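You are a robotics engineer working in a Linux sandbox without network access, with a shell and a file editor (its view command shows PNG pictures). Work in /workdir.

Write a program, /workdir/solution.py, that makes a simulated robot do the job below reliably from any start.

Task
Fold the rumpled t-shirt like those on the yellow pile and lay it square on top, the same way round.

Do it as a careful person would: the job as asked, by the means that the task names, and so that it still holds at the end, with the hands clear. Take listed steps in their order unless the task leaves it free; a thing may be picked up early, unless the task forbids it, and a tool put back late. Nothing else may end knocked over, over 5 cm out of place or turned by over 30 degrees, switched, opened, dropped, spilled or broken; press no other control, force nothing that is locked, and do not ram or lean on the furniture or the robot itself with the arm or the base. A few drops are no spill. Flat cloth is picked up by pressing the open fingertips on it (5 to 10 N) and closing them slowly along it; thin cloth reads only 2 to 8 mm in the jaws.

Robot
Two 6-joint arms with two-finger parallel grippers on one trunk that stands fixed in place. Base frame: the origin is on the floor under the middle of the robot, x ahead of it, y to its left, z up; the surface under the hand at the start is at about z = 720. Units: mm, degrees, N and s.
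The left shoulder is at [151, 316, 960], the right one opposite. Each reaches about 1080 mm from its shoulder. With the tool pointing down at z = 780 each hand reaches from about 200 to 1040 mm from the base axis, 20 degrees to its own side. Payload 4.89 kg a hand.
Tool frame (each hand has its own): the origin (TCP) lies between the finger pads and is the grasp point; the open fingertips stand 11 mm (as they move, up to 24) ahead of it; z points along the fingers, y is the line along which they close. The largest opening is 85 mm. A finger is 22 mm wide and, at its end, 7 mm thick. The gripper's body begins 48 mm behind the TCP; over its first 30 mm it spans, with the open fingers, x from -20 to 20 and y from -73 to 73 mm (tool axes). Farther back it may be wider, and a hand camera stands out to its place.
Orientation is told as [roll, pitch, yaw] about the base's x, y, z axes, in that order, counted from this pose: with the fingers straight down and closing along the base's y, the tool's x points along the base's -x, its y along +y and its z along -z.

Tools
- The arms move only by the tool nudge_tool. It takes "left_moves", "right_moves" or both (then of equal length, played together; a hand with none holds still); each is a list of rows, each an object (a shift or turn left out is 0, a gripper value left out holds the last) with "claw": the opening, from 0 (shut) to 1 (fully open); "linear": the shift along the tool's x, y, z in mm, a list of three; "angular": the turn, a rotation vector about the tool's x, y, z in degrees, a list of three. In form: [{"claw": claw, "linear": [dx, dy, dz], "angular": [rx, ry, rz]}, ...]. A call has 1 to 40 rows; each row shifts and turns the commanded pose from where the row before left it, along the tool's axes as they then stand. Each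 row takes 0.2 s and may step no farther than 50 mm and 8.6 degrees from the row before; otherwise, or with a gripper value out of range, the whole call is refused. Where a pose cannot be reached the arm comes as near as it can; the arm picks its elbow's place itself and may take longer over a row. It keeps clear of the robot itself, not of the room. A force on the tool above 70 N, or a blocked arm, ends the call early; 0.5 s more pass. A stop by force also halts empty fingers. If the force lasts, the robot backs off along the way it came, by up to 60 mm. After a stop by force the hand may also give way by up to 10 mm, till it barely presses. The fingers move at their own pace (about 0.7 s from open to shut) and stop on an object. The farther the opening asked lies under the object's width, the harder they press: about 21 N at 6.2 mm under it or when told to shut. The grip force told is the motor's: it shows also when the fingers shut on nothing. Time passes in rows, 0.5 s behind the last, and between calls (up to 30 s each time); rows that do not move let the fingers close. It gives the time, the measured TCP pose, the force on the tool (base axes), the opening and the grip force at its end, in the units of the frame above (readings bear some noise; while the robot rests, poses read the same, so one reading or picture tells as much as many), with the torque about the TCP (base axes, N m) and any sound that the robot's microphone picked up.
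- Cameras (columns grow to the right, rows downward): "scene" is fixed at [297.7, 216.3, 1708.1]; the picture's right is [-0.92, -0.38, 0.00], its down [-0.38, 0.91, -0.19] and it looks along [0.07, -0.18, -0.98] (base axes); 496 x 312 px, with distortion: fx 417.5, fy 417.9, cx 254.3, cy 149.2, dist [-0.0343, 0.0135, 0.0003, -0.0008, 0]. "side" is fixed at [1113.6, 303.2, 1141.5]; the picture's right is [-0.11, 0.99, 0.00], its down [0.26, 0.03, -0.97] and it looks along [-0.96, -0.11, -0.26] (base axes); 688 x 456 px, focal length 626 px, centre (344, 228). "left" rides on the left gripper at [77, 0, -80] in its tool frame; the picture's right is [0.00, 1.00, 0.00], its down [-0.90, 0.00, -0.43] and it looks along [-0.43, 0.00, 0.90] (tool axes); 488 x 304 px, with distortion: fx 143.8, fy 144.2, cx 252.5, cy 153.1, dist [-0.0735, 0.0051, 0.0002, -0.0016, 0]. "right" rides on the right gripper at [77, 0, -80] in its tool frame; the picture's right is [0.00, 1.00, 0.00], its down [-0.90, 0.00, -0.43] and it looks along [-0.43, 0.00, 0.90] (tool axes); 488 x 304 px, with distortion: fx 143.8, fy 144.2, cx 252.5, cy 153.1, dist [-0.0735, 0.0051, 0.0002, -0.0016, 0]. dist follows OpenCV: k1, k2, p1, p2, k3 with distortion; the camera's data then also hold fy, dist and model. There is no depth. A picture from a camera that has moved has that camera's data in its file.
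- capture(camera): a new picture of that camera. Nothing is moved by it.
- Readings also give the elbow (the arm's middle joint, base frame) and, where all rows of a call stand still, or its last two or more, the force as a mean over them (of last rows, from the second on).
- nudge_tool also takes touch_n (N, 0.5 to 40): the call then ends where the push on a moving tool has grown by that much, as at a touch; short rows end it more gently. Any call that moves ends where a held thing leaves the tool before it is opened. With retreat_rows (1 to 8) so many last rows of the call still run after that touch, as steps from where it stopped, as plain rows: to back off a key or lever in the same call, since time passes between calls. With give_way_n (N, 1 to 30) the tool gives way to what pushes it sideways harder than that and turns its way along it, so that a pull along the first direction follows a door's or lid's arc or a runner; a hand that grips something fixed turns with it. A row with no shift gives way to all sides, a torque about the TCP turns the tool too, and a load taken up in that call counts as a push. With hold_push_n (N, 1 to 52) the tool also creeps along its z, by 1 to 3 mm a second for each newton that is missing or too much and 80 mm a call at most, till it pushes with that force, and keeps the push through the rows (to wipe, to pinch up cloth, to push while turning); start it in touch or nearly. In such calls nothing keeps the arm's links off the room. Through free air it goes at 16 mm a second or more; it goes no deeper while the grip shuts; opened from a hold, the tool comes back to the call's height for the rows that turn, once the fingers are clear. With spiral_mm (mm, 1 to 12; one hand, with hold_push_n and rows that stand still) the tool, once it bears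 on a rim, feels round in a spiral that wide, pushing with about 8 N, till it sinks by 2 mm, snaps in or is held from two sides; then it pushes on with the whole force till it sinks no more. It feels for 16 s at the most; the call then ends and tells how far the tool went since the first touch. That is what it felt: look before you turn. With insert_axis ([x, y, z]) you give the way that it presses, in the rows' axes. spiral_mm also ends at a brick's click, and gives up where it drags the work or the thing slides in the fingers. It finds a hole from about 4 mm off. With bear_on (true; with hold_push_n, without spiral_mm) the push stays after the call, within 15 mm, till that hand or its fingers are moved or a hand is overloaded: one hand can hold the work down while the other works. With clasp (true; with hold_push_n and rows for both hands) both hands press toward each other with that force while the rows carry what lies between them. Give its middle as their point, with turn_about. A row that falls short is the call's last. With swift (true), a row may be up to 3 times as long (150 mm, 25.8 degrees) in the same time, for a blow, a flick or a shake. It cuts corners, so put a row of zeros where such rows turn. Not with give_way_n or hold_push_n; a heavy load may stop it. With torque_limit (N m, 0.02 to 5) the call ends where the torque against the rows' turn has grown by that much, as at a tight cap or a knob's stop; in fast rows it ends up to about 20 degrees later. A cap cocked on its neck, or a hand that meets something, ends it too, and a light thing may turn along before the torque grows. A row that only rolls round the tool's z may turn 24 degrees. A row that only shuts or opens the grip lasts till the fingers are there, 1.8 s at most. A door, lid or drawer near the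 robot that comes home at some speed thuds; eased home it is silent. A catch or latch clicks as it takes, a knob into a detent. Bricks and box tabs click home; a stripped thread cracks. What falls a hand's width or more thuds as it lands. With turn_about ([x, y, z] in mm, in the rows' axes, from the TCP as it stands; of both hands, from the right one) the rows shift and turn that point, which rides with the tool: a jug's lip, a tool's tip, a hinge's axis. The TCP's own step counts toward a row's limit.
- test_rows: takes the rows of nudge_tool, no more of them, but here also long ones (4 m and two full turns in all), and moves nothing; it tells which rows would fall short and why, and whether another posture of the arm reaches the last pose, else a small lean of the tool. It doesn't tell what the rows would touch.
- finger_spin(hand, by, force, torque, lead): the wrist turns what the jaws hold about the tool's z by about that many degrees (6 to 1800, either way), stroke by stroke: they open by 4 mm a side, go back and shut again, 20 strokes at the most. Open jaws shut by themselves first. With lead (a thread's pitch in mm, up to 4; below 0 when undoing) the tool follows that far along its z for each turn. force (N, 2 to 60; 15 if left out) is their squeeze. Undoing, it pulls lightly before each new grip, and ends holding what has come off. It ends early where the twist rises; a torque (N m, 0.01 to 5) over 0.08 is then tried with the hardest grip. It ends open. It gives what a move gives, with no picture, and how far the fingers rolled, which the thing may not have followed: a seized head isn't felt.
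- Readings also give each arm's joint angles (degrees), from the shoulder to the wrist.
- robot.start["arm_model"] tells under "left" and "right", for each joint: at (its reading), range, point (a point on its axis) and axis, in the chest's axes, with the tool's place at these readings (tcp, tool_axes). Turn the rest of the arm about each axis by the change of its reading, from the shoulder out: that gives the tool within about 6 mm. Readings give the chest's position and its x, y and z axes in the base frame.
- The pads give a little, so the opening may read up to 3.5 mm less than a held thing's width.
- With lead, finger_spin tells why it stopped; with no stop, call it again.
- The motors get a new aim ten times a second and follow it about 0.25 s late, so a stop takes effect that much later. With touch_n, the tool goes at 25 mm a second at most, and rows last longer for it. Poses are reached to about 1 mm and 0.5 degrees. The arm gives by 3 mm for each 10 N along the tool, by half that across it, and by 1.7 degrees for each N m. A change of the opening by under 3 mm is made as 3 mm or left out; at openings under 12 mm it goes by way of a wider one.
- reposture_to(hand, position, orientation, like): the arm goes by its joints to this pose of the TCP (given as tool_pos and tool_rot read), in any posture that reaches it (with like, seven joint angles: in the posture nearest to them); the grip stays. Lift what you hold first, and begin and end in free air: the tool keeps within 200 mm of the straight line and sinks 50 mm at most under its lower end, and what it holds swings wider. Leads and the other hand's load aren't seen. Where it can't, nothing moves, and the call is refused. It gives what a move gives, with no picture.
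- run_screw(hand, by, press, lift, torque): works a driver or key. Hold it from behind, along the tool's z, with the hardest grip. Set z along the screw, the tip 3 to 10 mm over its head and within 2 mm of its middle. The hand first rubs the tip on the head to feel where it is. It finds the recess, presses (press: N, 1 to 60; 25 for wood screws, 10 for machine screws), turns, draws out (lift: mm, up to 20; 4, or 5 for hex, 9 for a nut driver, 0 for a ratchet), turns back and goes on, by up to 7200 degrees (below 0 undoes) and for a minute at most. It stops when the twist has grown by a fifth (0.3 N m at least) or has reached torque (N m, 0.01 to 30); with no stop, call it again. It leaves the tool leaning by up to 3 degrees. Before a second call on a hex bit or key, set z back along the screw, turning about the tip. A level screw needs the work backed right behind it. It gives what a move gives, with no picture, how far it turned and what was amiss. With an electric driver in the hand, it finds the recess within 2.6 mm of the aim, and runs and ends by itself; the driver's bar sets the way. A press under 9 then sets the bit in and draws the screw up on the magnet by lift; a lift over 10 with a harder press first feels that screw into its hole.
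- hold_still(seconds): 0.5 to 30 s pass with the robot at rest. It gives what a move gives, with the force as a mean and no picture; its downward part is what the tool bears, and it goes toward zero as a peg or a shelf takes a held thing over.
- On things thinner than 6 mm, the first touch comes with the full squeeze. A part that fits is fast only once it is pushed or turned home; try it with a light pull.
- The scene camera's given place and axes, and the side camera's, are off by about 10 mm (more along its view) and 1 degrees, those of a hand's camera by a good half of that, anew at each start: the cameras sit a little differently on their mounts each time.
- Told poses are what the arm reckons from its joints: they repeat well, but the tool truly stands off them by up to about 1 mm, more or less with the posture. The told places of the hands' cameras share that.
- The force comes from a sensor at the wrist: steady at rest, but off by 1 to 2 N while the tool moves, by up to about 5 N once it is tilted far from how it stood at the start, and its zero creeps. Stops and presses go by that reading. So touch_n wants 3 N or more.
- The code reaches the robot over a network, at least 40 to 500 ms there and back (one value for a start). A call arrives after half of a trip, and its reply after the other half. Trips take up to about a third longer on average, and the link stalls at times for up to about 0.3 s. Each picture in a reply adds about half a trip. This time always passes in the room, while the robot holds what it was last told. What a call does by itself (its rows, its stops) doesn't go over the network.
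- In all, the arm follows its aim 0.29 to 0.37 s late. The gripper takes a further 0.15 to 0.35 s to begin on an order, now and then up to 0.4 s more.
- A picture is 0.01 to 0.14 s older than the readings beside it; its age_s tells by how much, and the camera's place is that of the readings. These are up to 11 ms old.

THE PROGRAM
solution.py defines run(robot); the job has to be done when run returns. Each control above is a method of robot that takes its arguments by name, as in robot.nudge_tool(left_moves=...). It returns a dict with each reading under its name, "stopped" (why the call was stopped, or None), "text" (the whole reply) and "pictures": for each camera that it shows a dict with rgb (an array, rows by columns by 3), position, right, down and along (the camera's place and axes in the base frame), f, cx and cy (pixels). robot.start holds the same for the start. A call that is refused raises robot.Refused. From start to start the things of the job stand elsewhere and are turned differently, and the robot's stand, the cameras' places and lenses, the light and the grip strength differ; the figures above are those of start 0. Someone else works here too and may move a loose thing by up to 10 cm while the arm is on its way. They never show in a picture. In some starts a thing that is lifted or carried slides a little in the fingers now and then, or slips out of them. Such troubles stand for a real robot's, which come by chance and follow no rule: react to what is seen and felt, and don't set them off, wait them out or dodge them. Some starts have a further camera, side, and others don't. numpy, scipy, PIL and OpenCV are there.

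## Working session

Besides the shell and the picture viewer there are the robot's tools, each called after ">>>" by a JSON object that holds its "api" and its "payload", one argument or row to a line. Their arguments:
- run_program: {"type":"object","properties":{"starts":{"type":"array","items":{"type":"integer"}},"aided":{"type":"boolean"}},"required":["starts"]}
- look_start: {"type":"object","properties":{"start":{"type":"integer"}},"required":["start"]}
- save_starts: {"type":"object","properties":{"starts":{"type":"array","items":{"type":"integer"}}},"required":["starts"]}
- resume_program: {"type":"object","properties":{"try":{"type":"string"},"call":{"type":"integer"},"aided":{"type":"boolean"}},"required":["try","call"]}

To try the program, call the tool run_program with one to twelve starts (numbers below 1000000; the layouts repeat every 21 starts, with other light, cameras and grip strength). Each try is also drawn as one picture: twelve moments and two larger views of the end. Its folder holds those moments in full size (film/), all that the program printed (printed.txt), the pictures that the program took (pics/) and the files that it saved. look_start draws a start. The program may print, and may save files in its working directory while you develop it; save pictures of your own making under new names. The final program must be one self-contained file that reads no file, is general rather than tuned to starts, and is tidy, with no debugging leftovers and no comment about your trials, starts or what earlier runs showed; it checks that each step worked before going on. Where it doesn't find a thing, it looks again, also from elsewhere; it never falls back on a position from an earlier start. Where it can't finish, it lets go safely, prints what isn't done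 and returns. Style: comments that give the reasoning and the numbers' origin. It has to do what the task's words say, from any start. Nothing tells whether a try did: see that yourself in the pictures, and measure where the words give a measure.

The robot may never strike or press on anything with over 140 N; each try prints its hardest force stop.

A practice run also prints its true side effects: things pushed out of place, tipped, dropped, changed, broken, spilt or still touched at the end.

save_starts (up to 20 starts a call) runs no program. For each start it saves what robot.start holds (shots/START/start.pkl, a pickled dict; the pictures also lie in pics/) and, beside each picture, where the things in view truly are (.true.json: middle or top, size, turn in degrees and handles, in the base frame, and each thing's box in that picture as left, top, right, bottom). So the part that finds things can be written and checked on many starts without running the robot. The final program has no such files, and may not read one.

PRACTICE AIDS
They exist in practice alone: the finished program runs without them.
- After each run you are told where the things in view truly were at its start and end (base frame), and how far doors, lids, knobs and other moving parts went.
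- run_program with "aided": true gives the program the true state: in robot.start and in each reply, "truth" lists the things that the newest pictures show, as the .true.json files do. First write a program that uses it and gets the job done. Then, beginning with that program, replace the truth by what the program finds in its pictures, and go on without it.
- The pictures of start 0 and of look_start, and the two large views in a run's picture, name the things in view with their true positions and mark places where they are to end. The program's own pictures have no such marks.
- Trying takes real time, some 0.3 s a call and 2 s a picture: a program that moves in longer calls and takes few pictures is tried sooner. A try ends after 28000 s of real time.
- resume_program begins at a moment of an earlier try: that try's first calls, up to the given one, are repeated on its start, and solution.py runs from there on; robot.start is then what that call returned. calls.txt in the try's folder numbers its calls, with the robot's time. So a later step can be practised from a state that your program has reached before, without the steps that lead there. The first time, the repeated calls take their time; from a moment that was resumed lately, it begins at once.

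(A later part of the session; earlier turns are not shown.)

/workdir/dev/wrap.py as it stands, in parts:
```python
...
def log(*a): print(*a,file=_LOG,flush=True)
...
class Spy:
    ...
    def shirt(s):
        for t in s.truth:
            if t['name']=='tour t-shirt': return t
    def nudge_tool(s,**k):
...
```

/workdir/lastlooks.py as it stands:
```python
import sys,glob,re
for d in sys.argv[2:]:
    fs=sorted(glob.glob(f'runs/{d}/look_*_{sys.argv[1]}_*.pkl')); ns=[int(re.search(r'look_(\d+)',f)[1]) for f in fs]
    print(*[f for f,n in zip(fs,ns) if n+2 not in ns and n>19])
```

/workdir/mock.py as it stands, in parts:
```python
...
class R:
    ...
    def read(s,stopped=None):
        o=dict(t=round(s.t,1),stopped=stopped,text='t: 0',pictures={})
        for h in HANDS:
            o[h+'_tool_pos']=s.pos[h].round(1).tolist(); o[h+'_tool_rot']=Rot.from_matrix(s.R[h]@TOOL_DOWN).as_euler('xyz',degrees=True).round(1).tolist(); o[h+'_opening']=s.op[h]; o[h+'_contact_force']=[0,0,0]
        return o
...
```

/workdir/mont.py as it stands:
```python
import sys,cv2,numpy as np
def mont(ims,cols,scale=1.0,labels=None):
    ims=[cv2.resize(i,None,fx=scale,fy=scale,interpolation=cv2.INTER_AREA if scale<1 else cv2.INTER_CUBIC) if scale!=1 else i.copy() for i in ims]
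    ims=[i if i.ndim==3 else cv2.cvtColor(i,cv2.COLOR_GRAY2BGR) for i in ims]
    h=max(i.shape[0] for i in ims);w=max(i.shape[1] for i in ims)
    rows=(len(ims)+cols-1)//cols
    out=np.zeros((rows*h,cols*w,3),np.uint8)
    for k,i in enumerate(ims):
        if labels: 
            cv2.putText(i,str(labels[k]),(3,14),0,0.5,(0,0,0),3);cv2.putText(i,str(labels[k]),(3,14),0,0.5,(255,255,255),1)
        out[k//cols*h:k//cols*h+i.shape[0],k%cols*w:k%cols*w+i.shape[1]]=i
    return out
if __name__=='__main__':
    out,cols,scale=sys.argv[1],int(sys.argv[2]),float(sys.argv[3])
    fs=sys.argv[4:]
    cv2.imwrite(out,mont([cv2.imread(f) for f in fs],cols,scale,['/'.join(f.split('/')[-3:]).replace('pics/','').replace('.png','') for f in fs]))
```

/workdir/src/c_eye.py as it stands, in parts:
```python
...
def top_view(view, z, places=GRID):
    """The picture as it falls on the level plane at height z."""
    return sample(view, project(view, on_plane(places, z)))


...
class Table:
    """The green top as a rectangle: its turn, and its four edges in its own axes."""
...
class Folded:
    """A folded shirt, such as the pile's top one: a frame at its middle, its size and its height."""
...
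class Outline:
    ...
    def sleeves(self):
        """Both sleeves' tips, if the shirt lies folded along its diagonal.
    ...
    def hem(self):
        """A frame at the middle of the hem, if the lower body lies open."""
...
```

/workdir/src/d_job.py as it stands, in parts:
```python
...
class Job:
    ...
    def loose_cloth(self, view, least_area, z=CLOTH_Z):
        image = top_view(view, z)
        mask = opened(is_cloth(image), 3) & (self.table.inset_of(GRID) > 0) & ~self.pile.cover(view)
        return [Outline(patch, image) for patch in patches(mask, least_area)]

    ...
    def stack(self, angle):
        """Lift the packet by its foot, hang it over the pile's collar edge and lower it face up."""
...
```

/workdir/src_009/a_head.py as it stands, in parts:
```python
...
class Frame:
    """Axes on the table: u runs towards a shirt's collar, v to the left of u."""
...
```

View /workdir/tmp/a.png

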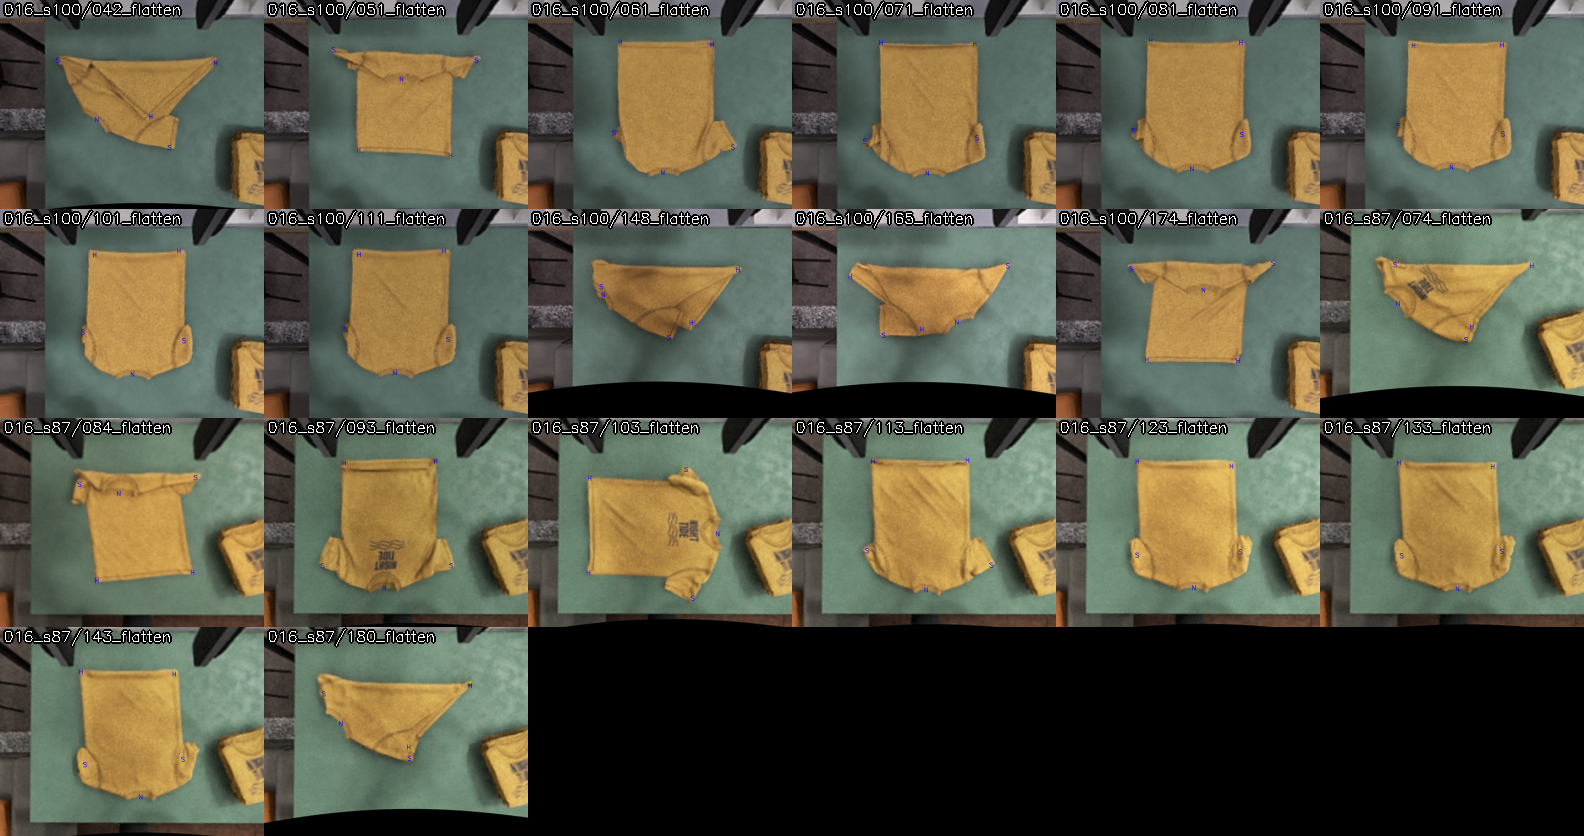

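```bash
cd /workdir && python3 v.py tmp/a.png 4 1.0 z runs/016_start100/look_{051,061,071,081}_* runs/016_start87/look_{093,103,113,123}_* $(ls runs/016_start85/look_*flatten* | tail -4); grep -h "LOOK.*flatten" runs/016_start100/log.txt runs/016_start87/log.txt runs/016_start85/log.txt| cut -c1-150
```

```text
#18 LOOK left flatten [[374,132,722],[372,225,722],[500,213,721],[314,169,721],[479,289,727]] 0.17 856.0
#42 LOOK right flatten [[517,-46,729],[712,-283,724],[404,-117,726],[722,289,728],[506,149,723]] 0.63 744.0
#51 LOOK right flatten [[395,158,731],[376,-177,729],[722,-273,734],[759,248,734],[654,2,726]] 0.72 750.0
#61 LOOK right flatten [[788,165,726],[780,-169,737],[406,-245,726],[457,188,729],[314,11,722]] 0.89 755.0
#71 LOOK right flatten [[786,178,723],[782,-163,724],[439,-173,721],[427,236,730],[312,10,722]] 0.9 755.0
#81 LOOK right flatten [[794,157,722],[785,-170,722],[452,-174,721],[466,220,728],[327,8,722]] 0.89 750.0
#91 LOOK right flatten [[775,161,721],[778,-160,721],[454,-165,721],[483,216,726],[334,23,722]] 0.87 751.0
#101 LOOK right flatten [[773,158,721],[788,-149,722],[462,-168,721],[493,200,726],[339,20,722]] 0.85 749.0
#111 LOOK right flatten [[775,156,722],[788,-153,722],[466,-169,721],[503,204,727],[345,25,722]] 0.86 750.0
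#146 LOOK right flatten [[527,-92,730],[719,-263,722],[474,-12,721],[657,233,721],[630,227,741]] 0.52 747.0
#148 LOOK left flatten [[527,-92,730],[719,-263,722],[474,-12,721],[657,233,721],[630,227,741]] 0.52 747.0
#163 LOOK right flatten [[695,289,722],[504,29,725],[734,-284,735],[481,167,726],[529,-99,722]] 0.55 745.0
#165 LOOK left flatten [[695,289,722],[504,29,725],[734,-284,735],[481,167,726],[529,-99,722]] 0.55 745.0
#174 LOOK right flatten [[391,171,722],[390,-161,733],[744,-288,735],[724,227,734],[646,-34,726]] 0.72 746.0
#18 LOOK left flatten [[363,101,722],[333,190,722],[459,216,721],[295,119,721],[417,282,727]] 0.17 856.0
#72 LOOK left flatten [[736,-269,724],[514,-50,722],[738,227,724],[466,-30,721],[598,218,722]] 0.52 753.0
#74 LOOK left flatten [[736,-269,724],[514,-50,722],[738,227,724],[466,-30,721],[598,218,722]] 0.52 753.0
#84 LOOK right flatten [[379,-199,724],[350,149,726],[699,211,728],[723,-210,733],[665,69,726]] 0.75 760.0
#93 LOOK left flatten [[783,-122,740],[777,210,732],[404,287,726],[404,-180,727],[323,63,722]] 0.94 749.0
#103 LOOK left flatten [[722,278,724],[380,281,733],[285,-99,728],[753,-74,730],[519,-188,722]] 0.92 750.0
#113 LOOK left flatten [[784,208,736],[785,-136,728],[406,-224,727],[457,228,729],[316,14,722]] 0.93 746.0
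#123 LOOK left flatten [[784,206,722],[766,-136,721],[453,-171,723],[442,206,726],[324,-1,722]] 0.92 753.0
#133 LOOK left flatten [[777,214,722],[763,-127,721],[455,-160,723],[439,204,726],[320,1,722]] 0.89 751.0
#143 LOOK left flatten [[778,208,722],[770,-132,721],[460,-164,723],[440,191,726],[324,-11,722]] 0.9 750.0
#178 LOOK left flatten [[504,-25,722],[728,-248,729],[464,-28,730],[698,283,727],[590,222,722]] 0.54 746.0
#180 LOOK left flatten [[504,-25,722],[728,-248,729],[464,-28,730],[698,283,727],[590,222,722]] 0.54 746.0
#18 LOOK left flatten [[469,132,722],[416,208,722],[530,268,721],[398,129,721],[471,320,727]] 0.17 856.0
#42 LOOK left flatten [[550,6,729],[761,-191,730],[418,-42,730],[700,347,727],[511,221,722]] 0.64 742.0
#51 LOOK left flatten [[379,246,730],[418,-85,735],[742,-117,733],[746,350,742],[657,141,726]] 0.71 751.0
#61 LOOK left flatten [[776,270,726],[760,-76,728],[428,-90,721],[381,321,733],[300,112,722]] 0.85 755.0
#71 LOOK left flatten [[779,276,722],[777,-70,731],[388,-131,723],[405,323,731],[302,116,722]] 0.91 752.0
```

View /workdir/tmp/a.png

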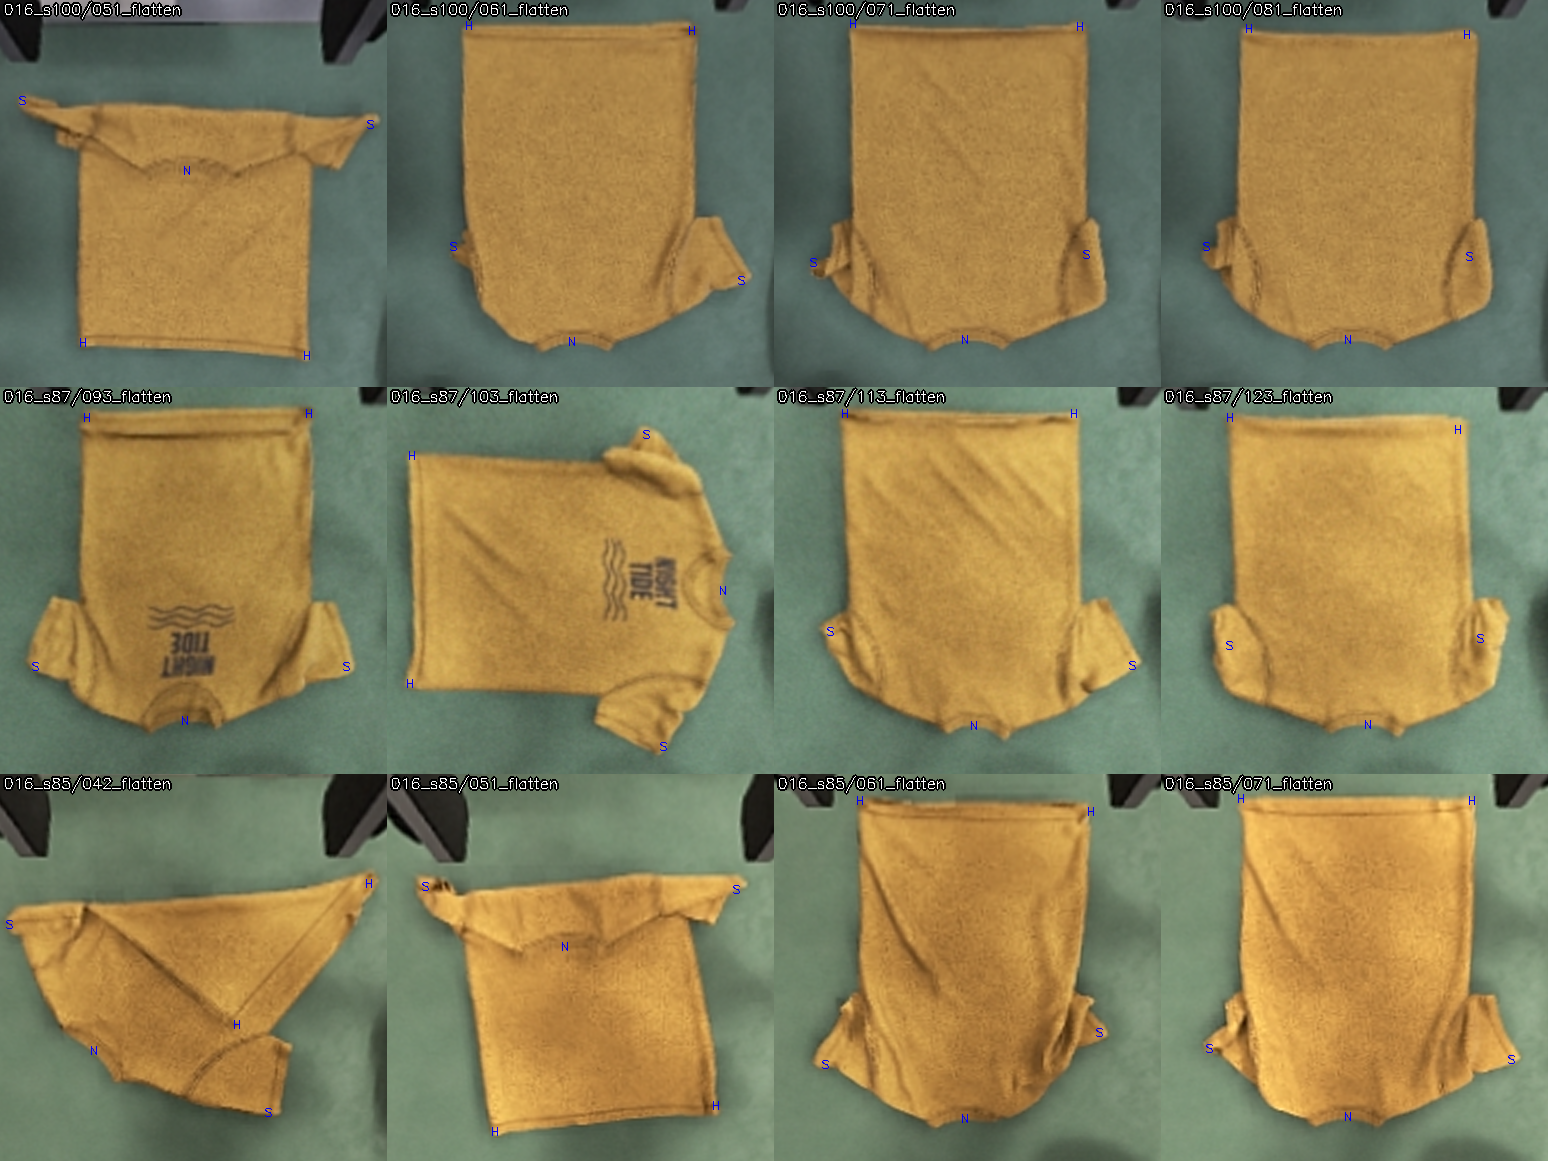

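```bash
cd /workdir && python3 v.py tmp/a.png 6 0.66 z $(python3 lastlooks.py flatten 016_start103 016_start97 016_start104 016_start91 016_start93)
```

```text
(no output)
```

View /workdir/tmp/a.png

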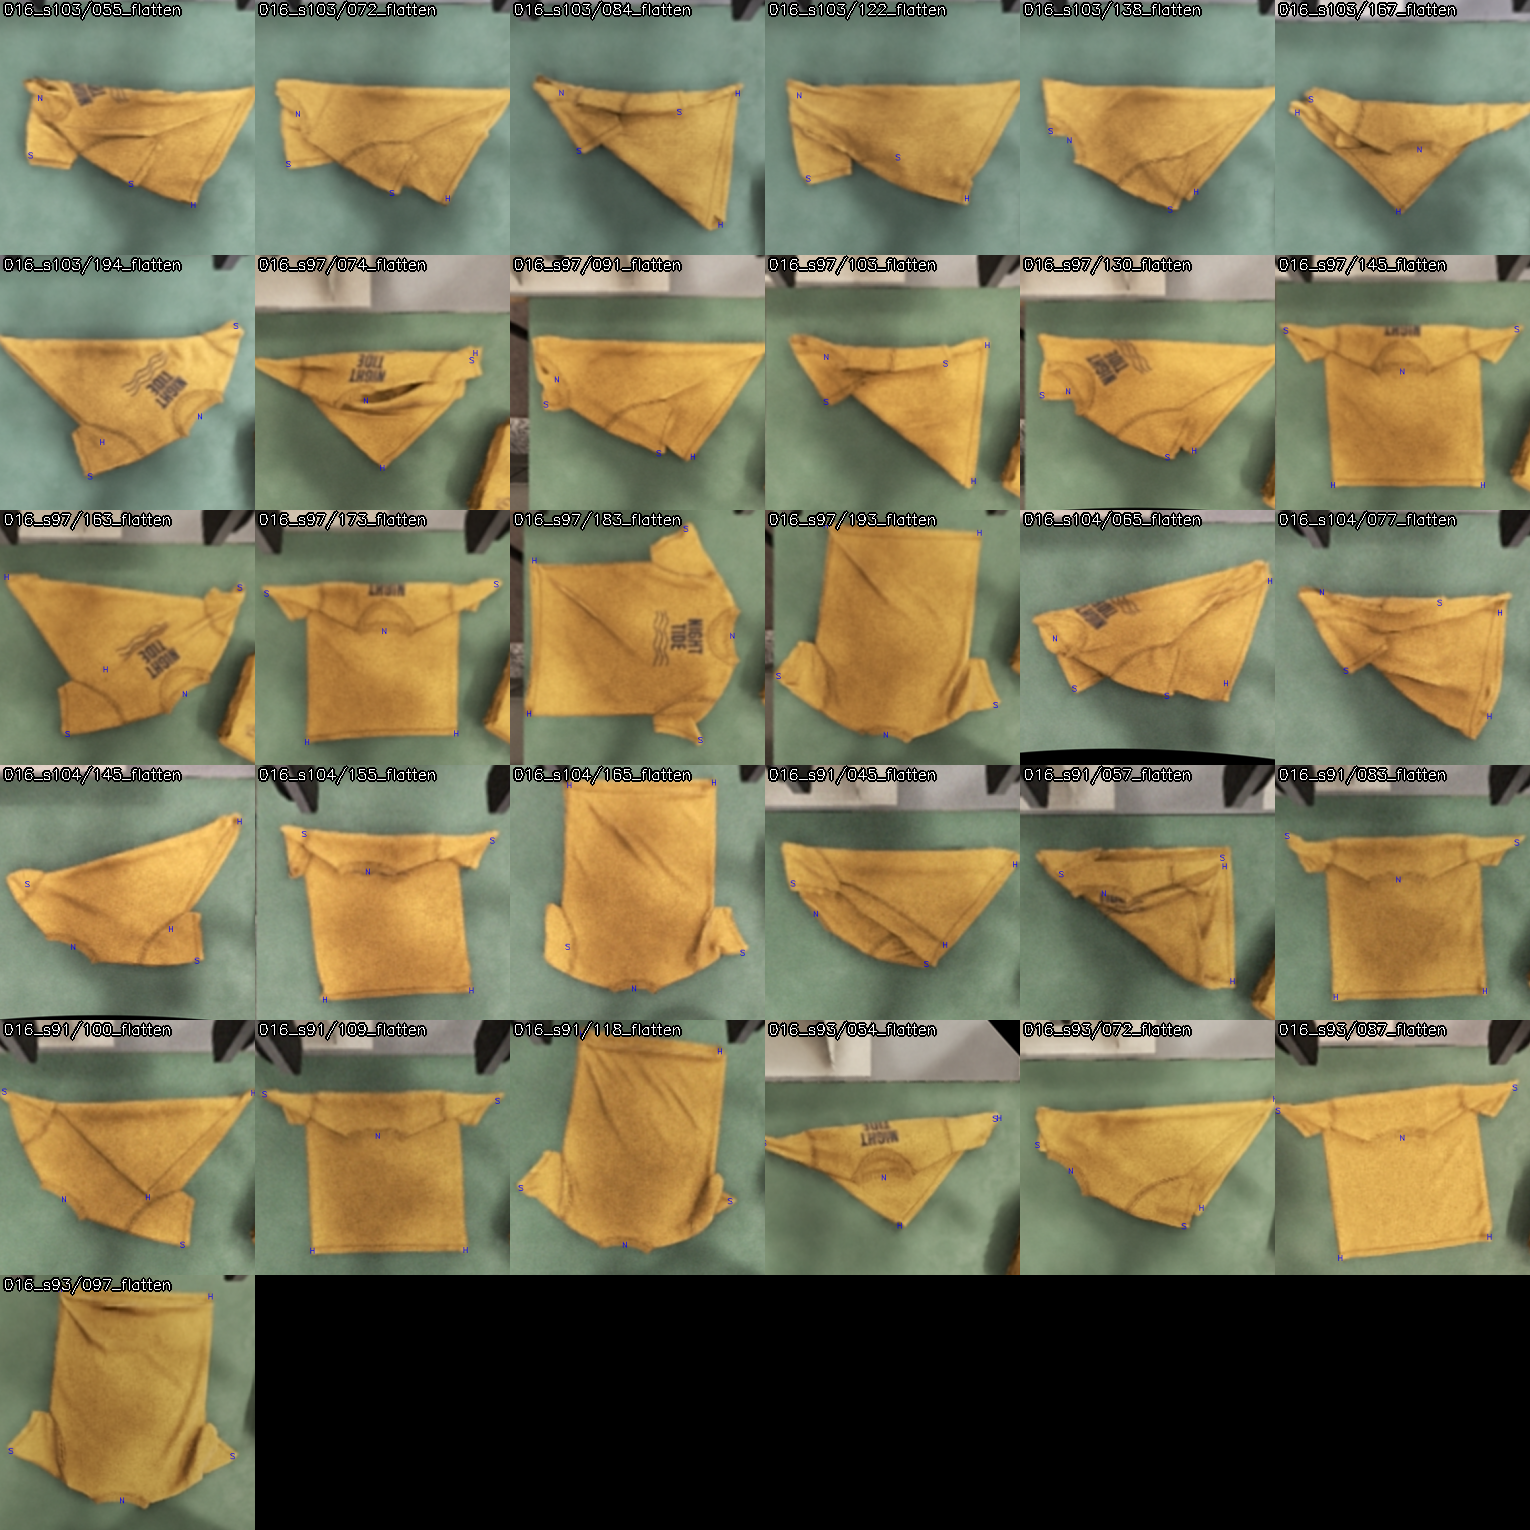

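```bash
cd /workdir && for s in 87 89 91 93 97 98 100 103; do echo == $s; grep -B4 "<move> SETBACK" runs/016_start$s/log.txt | grep "^#" | sed 's/stopped in row \([0-9]*\) (\(.\)[a-z]* hand): the held[^:]*l:/ROW\1\2 l:/; s/ w=[0-9]*//; s/the force on the tool[^:]* l:/TOUCH l:/; s/\]\[[-0-9,]*\]/]/g' | cut -c1-170; done
```

```text
== 87
#35 take.pinch.move[3] t=91.3  r:[612,43,749] o34.0 F[0,0,0]
#36 take_tip.take.pinch[7] t=99.7  r:[612,44,748] o6.4 F[-2,1,7]
#37 flatten.stretch_out.move[14] t=104.3  l:[326,180,1130] o6.8 F[0,0,-1] r:[326,-159,1126] o6.0 F[0,0,-1]
#38 stretch_out.tauten.move[3] t=107.4 stopped in row 2 (left hand): TOUCH l:[325,226,1129] o6.8 F[0,1,-1] r:[325,-205,1127] o0.0 F[0,1,0]
#182 take.pinch.move[3] t=589.5  l:[746,284,748] o42.4 F[0,0,0] r:[471,-23,748] o42.8 F[-1,1,0]
#183 relay.take.pinch[8] t=597.8  l:[748,284,746] o7.6 F[0,-1,6] r:[472,-24,746] o3.6 F[1,1,6]
#184 lay_by_sleeves.relay.move[16] t=602.1  l:[307,202,1128] o6.4 F[0,0,-1] r:[306,-203,1127] o3.6 F[0,1,-1]
#185 relay.tauten.move[2] t=604.6 stopped in row 2 (left hand): TOUCH l:[306,232,1129] o0.0 F[0,0,0] r:[306,-233,1128] o3.6 F[0,1,-1]
== 89
#21 take_tip.take.pinch[7] t=43.9  l:[538,270,747] o7.2 F[1,0,7]
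#22 stretch_out.trail.move[36] t=46.2 ROW7l l:[537,268,971] o0.0 F[0,0,0] r:[380,-442,1084] o85.2 F[0,0,1]
#34 pinch.travel.move[12] t=76.1  r:[534,28,849] o34.5 F[0,-1,1]
#35 take.pinch.move[3] t=78.8  r:[535,30,748] o34.5 F[0,-1,2]
#36 take_tip.take.pinch[7] t=86.5  r:[535,31,748] o8.1 F[-1,-2,8]
#37 flatten.stretch_out.move[12] t=88.0 ROW3r l:[540,324,963] o3.6 F[0,0,-1] r:[535,30,840] o0.0 F[0,0,0]
#52 pinch.travel.move[12] t=146.3  l:[578,178,848] o34.1 F[0,0,0]
#53 take.pinch.move[3] t=147.9  l:[577,179,748] o34.1 F[0,1,0]
#54 take_tip.take.pinch[7] t=155.7  l:[578,179,746] o7.5 F[1,-1,7]
#55 flatten.stretch_out.move[12] t=157.5 ROW5l l:[575,180,882] o0.0 F[0,0,-1] r:[548,-205,966] o3.2 F[0,0,0]
== 91
#84 pinch.travel.move[12] t=247.4  l:[373,184,848] o27.7 F[1,0,1] r:[389,-133,848] o28.4 F[-1,0,0]
#85 take.pinch.move[3] t=249.0  l:[373,185,748] o27.7 F[0,0,1] r:[390,-134,749] o28.4 F[0,0,1]
#86 relay.take.pinch[6] t=256.8  l:[373,185,746] o7.9 F[0,0,7] r:[391,-134,746] o3.6 F[0,1,8]
#87 lay_by_hem.relay.move[14] t=258.7 ROW4l l:[337,202,906] o0.0 F[0,0,0] r:[354,-112,906] o3.2 F[0,0,0]
== 93
#25 take.pinch.move[3] t=45.7  l:[570,19,748] o34.0 F[0,0,1]
#26 take_tip.take.pinch[7] t=53.4  l:[571,20,747] o8.0 F[1,0,8]
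#27 flatten.stretch_out.move[12] t=57.5  l:[343,134,1127] o7.7 F[0,0,-1] r:[369,-196,1128] o3.6 F[-1,0,-1]
#28 stretch_out.tauten.move[3] t=61.0 ROW2l l:[336,208,1129] o0.0 F[1,0,0] r:[376,-269,1129] o3.6 F[0,0,-1]
== 97
#45 take.pinch.move[3] t=119.2  l:[533,154,748] o34.4 F[-1,0,1]
#46 take_tip.take.pinch[7] t=126.5  l:[533,154,746] o6.0 F[0,0,5]
#47 flatten.stretch_out.move[12] t=130.5  l:[355,249,1126] o6.0 F[0,-1,0] r:[355,-170,1127] o4.0 F[1,0,0]
#48 stretch_out.tauten.move[2] t=133.7 ROW2l l:[355,315,1129] o0.0 F[0,0,-1] r:[355,-235,1129] o4.0 F[0,0,0]
#146 pinch.travel.move[12] t=427.9  l:[427,191,849] o28.4 F[0,0,0] r:[426,-123,850] o28.4 F[0,0,0]
#147 take.pinch.move[3] t=429.1  l:[426,191,748] o28.4 F[0,0,0] r:[424,-124,748] o28.4 F[0,0,0]
#148 relay.take.pinch[6] t=436.6  l:[428,191,746] o3.2 F[1,0,8] r:[426,-124,746] o7.6 F[2,-2,7]
#149 lay_by_hem.relay.move[20] t=439.9 ROW13r l:[429,5,1128] o2.8 F[0,0,0] r:[614,-232,1129] o0.0 F[0,0,1]
== 98
#29 stretch_out.tauten.move[1] t=74.0  l:[318,264,1129] o3.2 F[0,0,0] r:[354,-143,1128] o6.4 F[-1,1,0]
#30 flatten.stretch_out.move[2] t=75.3  l:[324,200,1128] o3.2 F[0,1,0] r:[348,-79,1126] o6.4 F[0,-1,-1]
#31 release.let_go.move[5] t=77.0 ROW2r l:[323,212,1129] o60.8 F[0,-1,0]
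== 100
#176 take.pinch.move[3] t=601.8  l:[405,156,749] o27.9 F[0,0,1] r:[398,-148,748] o28.3 F[1,0,0]
#177 relay.take.pinch[6] t=609.4  l:[405,156,746] o5.2 F[2,0,6] r:[399,-148,747] o5.6 F[1,0,8]
#178 lay_by_hem.relay.move[13] t=613.1  l:[255,150,1222] o4.8 F[0,0,-1] r:[254,-151,1222] o2.3 F[1,-1,-1]
#179 relay.tauten.move[1] t=615.4 stopped in row 1 (left hand): TOUCH l:[253,173,1225] o0.0 F[0,0,1] r:[253,-172,1224] o2.3 F[0,-1,-1]
== 103
#103 take_tip.take.pinch[7] t=319.2  r:[578,-95,748] o6.5 F[0,-1,7]
#104 flatten.stretch_out.move[13] t=323.5  l:[316,264,1129] o5.0 F[-1,0,0] r:[315,-182,1126] o6.1 F[0,0,-1]
#105 stretch_out.tauten.move[2] t=326.9 stopped in row 2 (right hand): TOUCH l:[316,317,1129] o4.7 F[0,0,0] r:[315,-236,1129] o4.7 F[1,-1,0]
#106 stretch_out.tauten.move[1] t=328.8  l:[315,311,1129] o4.7 F[0,0,0] r:[314,-230,1128] o0.0 F[0,0,0]
#140 take.pinch.move[3] t=441.4  l:[731,278,748] o42.1 F[0,0,0] r:[478,7,748] o42.8 F[1,0,0]
#141 relay.take.pinch[8] t=450.2  l:[732,278,747] o8.3 F[-2,0,8] r:[478,7,747] o6.5 F[2,-2,7]
#142 lay_by_sleeves.relay.move[16] t=454.3  l:[303,204,1124] o6.8 F[0,-1,-1] r:[304,-163,1127] o4.0 F[1,1,0]
#143 relay.tauten.move[2] t=456.8 ROW2l l:[304,249,1126] o0.0 F[0,-1,0] r:[305,-209,1128] o4.0 F[1,0,-1]
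#148 pinch.travel.move[12] t=474.3  l:[575,113,848] o33.5 F[0,0,0]
#149 take.pinch.move[3] t=475.8  l:[576,114,749] o33.5 F[-1,0,3]
#150 take_tip.take.pinch[7] t=483.8  l:[577,114,749] o6.8 F[1,0,6]
#151 flatten.stretch_out.move[12] t=485.5 ROW4l l:[560,122,896] o0.0 F[0,-1,0] r:[527,-211,974] o4.0 F[0,0,0]
#176 flatten.stretch_out.move[13] t=567.2  l:[316,278,1129] o2.5 F[0,0,0] r:[315,-197,1127] o6.5 F[1,0,0]
#177 stretch_out.tauten.move[2] t=569.9  l:[314,322,1128] o2.5 F[0,-3,-1] r:[314,-242,1129] o6.1 F[1,3,0]
#178 stretch_out.lay.move[13] t=572.0 ROW7r l:[506,323,960] o2.5 F[-1,-1,0] r:[506,-242,959] o0.0 F[0,0,0]
```

```bash
cd /workdir && cat > pinchstat.py <<'E'
import sys,re,glob,collections
import numpy as np
rec=[]
for d in sys.argv[1:]:
    cur={}; last={}
    for l in open(d+'/log.txt'):
        m=re.match(r'#(\d+) (\S+)\[\d+\] t=([\d.]+)',l)
        if not m: continue
        for h,o in re.findall(r' ([lr]):\[[^ ]* o([\d.]+)',l):
            o=float(o)
            if m[2].endswith('.pinch') and last.get(h,0)>10:
                cur[h]=dict(d=d,n=m[1],kind=m[2].split('.')[0],bite=round(last[h]/2)*2,o=o,slip=None,seq=[],use=None); rec.append(cur[h])
                if o<.5: cur[h]['slip']='miss'; del cur[h]
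            elif h in cur:
                c=cur[h]; c['seq'].append(o); c['use']=c['use'] or m[2].split('.')[0]
                if o<.5: c['slip']=m[2].split('.')[1]; del cur[h]
                elif o>12: del cur[h]
            last[h]=o
T=collections.defaultdict(list)
for r in rec:
    k=r['use'] if r['kind']=='relay' else r['kind'] if r['kind']!='fold' else r['use']
    T[(k,r['bite'])].append(r)
for k in sorted(T,key=str):
    R=T[k]; s=''
    for lo,hi in((0,.5),(.5,2.5),(2.5,4.5),(4.5,6),(6,7),(7,20)):
        Q=[r for r in R if lo<=r['o']<hi]
        s+=f" {lo}-{hi}: {sum(bool(r['slip']) for r in Q)}/{len(Q)}".ljust(16)
    print(str(k).ljust(26),s)
E
python3 pinchstat.py runs/008_* runs/009_* runs/016_*
```

```text
('fold_in_half', 28)        0-0.5: 0/0      0.5-2.5: 0/3    2.5-4.5: 0/13   4.5-6: 0/5      6-7: 0/2        7-20: 0/9      
('fold_in_half', 36)        0-0.5: 0/0      0.5-2.5: 0/0    2.5-4.5: 0/0    4.5-6: 0/0      6-7: 0/1        7-20: 0/1      
('fold_side', 28)           0-0.5: 0/0      0.5-2.5: 0/30   2.5-4.5: 0/36   4.5-6: 1/7      6-7: 0/11       7-20: 0/0      
('fold_side', 40)           0-0.5: 0/0      0.5-2.5: 0/0    2.5-4.5: 0/10   4.5-6: 0/2      6-7: 0/1        7-20: 0/3      
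('fold_up', 28)             0-0.5: 0/0      0.5-2.5: 0/0    2.5-4.5: 0/3    4.5-6: 0/1      6-7: 0/0        7-20: 0/0      
('fold_up', 40)             0-0.5: 0/0      0.5-2.5: 0/0    2.5-4.5: 0/4    4.5-6: 0/0      6-7: 0/1        7-20: 0/3      
('lay_by_hem', 28)          0-0.5: 0/0      0.5-2.5: 0/21   2.5-4.5: 0/65   4.5-6: 1/23     6-7: 0/9        7-20: 2/6      
('lay_by_hem', 40)          0-0.5: 0/0      0.5-2.5: 0/1    2.5-4.5: 0/11   4.5-6: 0/6      6-7: 0/5        7-20: 0/3      
('lay_by_sleeves', 42)      0-0.5: 0/0      0.5-2.5: 0/1    2.5-4.5: 0/31   4.5-6: 1/19     6-7: 0/18       7-20: 3/13     
('lay_by_sleeves', 66)      0-0.5: 0/0      0.5-2.5: 0/0    2.5-4.5: 0/0    4.5-6: 0/1      6-7: 0/1        7-20: 0/0      
('pinch', 28)               0-0.5: 0/0      0.5-2.5: 0/1    2.5-4.5: 0/0    4.5-6: 0/0      6-7: 0/0        7-20: 0/0      
('release', 28)             0-0.5: 0/0      0.5-2.5: 0/0    2.5-4.5: 0/0    4.5-6: 0/0      6-7: 0/1        7-20: 0/0      
('release', 42)             0-0.5: 0/0      0.5-2.5: 0/0    2.5-4.5: 0/0    4.5-6: 0/0      6-7: 0/0        7-20: 0/2      
('release', 50)             0-0.5: 0/0      0.5-2.5: 0/0    2.5-4.5: 0/0    4.5-6: 0/2      6-7: 0/0        7-20: 0/0      
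('release', 58)             0-0.5: 0/0      0.5-2.5: 0/0    2.5-4.5: 0/1    4.5-6: 0/0      6-7: 0/0        7-20: 0/1      
('stack', 28)               0-0.5: 0/0      0.5-2.5: 0/1    2.5-4.5: 0/2    4.5-6: 0/1      6-7: 0/5        7-20: 0/10     
('stack', 30)               0-0.5: 0/0      0.5-2.5: 0/0    2.5-4.5: 0/0    4.5-6: 0/0      6-7: 0/1        7-20: 0/0      
('stack', 40)               0-0.5: 0/0      0.5-2.5: 0/1    2.5-4.5: 0/0    4.5-6: 0/0      6-7: 0/5        7-20: 0/20     
('take_off_pile', 42)       0-0.5: 1/1      0.5-2.5: 0/0    2.5-4.5: 0/0    4.5-6: 0/0      6-7: 0/0        7-20: 0/0      
('take_off_pile', 50)       0-0.5: 1/1      0.5-2.5: 0/0    2.5-4.5: 0/0    4.5-6: 0/0      6-7: 0/0        7-20: 0/0      
('take_off_pile', 58)       0-0.5: 1/1      0.5-2.5: 0/0    2.5-4.5: 0/0    4.5-6: 0/0      6-7: 0/0        7-20: 0/0      
('take_tip', 34)            0-0.5: 0/0      0.5-2.5: 0/6    2.5-4.5: 0/59   4.5-6: 1/22     6-7: 4/42       7-20: 8/38     
('take_tip', 42)            0-0.5: 0/0      0.5-2.5: 0/0    2.5-4.5: 0/20   4.5-6: 0/3      6-7: 0/12       7-20: 0/6      
('take_tip', 56)            0-0.5: 0/0      0.5-2.5: 0/0    2.5-4.5: 0/1    4.5-6: 0/1      6-7: 0/2        7-20: 0/10     
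(None, 28)                  0-0.5: 2/2      0.5-2.5: 0/0    2.5-4.5: 0/0    4.5-6: 0/0      6-7: 0/0        7-20: 0/0      
```

```bash
cd /workdir && cat t_cls.py | head -40; ls runs | sed 's/_start.*//' | sort | uniq -c | tr '\n' ' '
```

```text
import sys,glob,pickle,time,json
exec(''.join(open('src/'+f).read() for f in('a_head.py','b_arm.py','c_eye.py','d_job.py')))
for run in sorted(glob.glob('runs/007_start*')):
    st=int(run.split('start')[1]); s0=pickle.load(open(f'shots/{st}/start.pkl','rb'))
    pf=glob.glob(run+'/look_p_*')
    if not pf: continue
    d=pickle.load(open(pf[0],'rb')); t=[x for x in d['truth'] if x['name'].startswith('folded')][0]
    c=np.array(t['centre'][:2]); P=measure_pile(d['p'],c,782)
    dd=pickle.load(open(glob.glob(run+'/look_b_*')[0],'rb'))
    print(st,'pile',c.round(),round(t['yaw']+90),P and (P.frame.origin.round(),round(P.frame.angle,1),round(P.length),round(P.width)),print_height(d['p'],dd['p'],c))
    views=[(h,s0['pictures'][h]) for h in HANDS]+[('right',d['p'])]
    T=Table([v for _,v in views]); m=T.calibrate(views)
    J=Job.__new__(Job); J.table=T; J.pile=P
    for o,a in((DIAGONAL_LAID,0),(SLEEVES_LAID,0),(HEM_LAID,0),(HEM_LAID,90)):
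        f=J.place(o,a); print('   ',f.origin.round(),f.angle,J.clearance(np.array([f.point(*q) for q in o])).min().round(),end='')
    print()
    for r in ('006','007'):
      out=''
      for f in sorted(glob.glob(f'runs/{r}_start{st}/look_[dfh]_*right.pkl')):
        d=pickle.load(open(f,'rb')); o=J.loose_cloth(remounted(d['p'],m['right']),6400)[0]
        K=np.array(d['truth'][0]['own_corners'])[:,:2]
        hm=o.hem(); sl=o.sleeves()
        out+=f" | {f.split('look_')[1][0]} ink{o.print_area:.0f}"
        if hm: out+=f" hem sp={int(o.is_spread(hm))} up={int(o.is_face_up(hm))}"
        if sl: out+=f" sl{[int(np.linalg.norm(K[2:]-q,axis=1).min()) for q in sl]}"
      print('   ',r,out)
      1 002       1 004       3 005      12 006      12 007      12 008      12 009       1 010       1 011       1 012       1 013       1 014       2 015      12 016 
```

```bash
cd /workdir && cat > mkset.py <<'E'
# cache outlines of all flatten looks
import sys,glob,pickle,re,subprocess
exec(''.join(open('src/'+f).read() for f in('a_head.py','b_arm.py','c_eye.py','d_job.py')))
dirs=[d.split('/')[1] for p in sys.argv[1:] for d in sorted(glob.glob(f'runs/{p}_start*'))]
fs=subprocess.check_output(['python3','lastlooks.py','flatten']+dirs).decode().split()
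pickle.dump(fs,open('tmp/set.pkl','wb')); print(len(fs))
E
python3 mkset.py 008 009 016
cat > t_hemedge.py <<'E'
import sys,glob,pickle,re
exec(''.join(open('src/'+f).read() for f in('a_head.py','b_arm.py','c_eye.py','d_job.py')))
from mont import mont
def load(f):
    d=pickle.load(open(f,'rb')); J=Job.__new__(Job); J.table=Table.__new__(Table); J.table.angle,J.table.edges=d['table']
    J.pile=Folded(Frame(*d['pile'][:2]),*d['pile'][2:])
    o=J.loose_cloth(d['p'],6400); t=[x for x in d['truth'] if x['name']=='tour t-shirt']
    return d,(o[0] if o else None),(np.array(t[0]['own_corners']+[t[0]['neck']]) if t else None)
def draw(d,o,K,marks,res=2.4):
    c=(o.hull.min(0)+o.hull.max(0))/2; r=(215,315)
    X,Y=np.meshgrid(np.arange(c[0]+r[0],c[0]-r[0],-res),np.arange(c[1]+r[1],c[1]-r[1],-res),indexing='ij')
    im=top_view(d['p'],722,np.stack([X,Y],-1)).clip(0,255).astype(np.uint8)[...,::-1].copy()
    px=lambda q:(int((Y[0,0]-q[1])/res),int((X[0,0]-q[0])/res))
    for q,n in zip(K,'HHSSN'): cv2.putText(im,n,(px(q)[0]-4,px(q)[1]+4),0,0.35,(255,0,0),1)
    for pts,col in marks:
        for q in pts or []: cv2.circle(im,px(q),5,col,1)
    return im
if __name__=='__main__':
    ims=[];labs=[]
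    for f in pickle.load(open('tmp/set.pkl','rb')):
        d,o,K=load(f)
        if o is None or K is None or o.hem(): continue
        sl=o.sleeves(); he=o.hem_edge() if hasattr(o,'hem_edge') else None
        ims.append(draw(d,o,K,[(sl and list(sl),(0,0,255)),(he and list(he[1]),(255,255,255))])); labs.append(re.sub(r'runs/0|start|look_|_flatten.*','',f))
    print(len(ims))
    for k in range(0,len(ims),48): cv2.imwrite(f'tmp/he{k//48}.png',mont(ims[k:k+48],6,1,labs[k:k+48]))
E
python3 t_hemedge.py
```

```text
173
71
```

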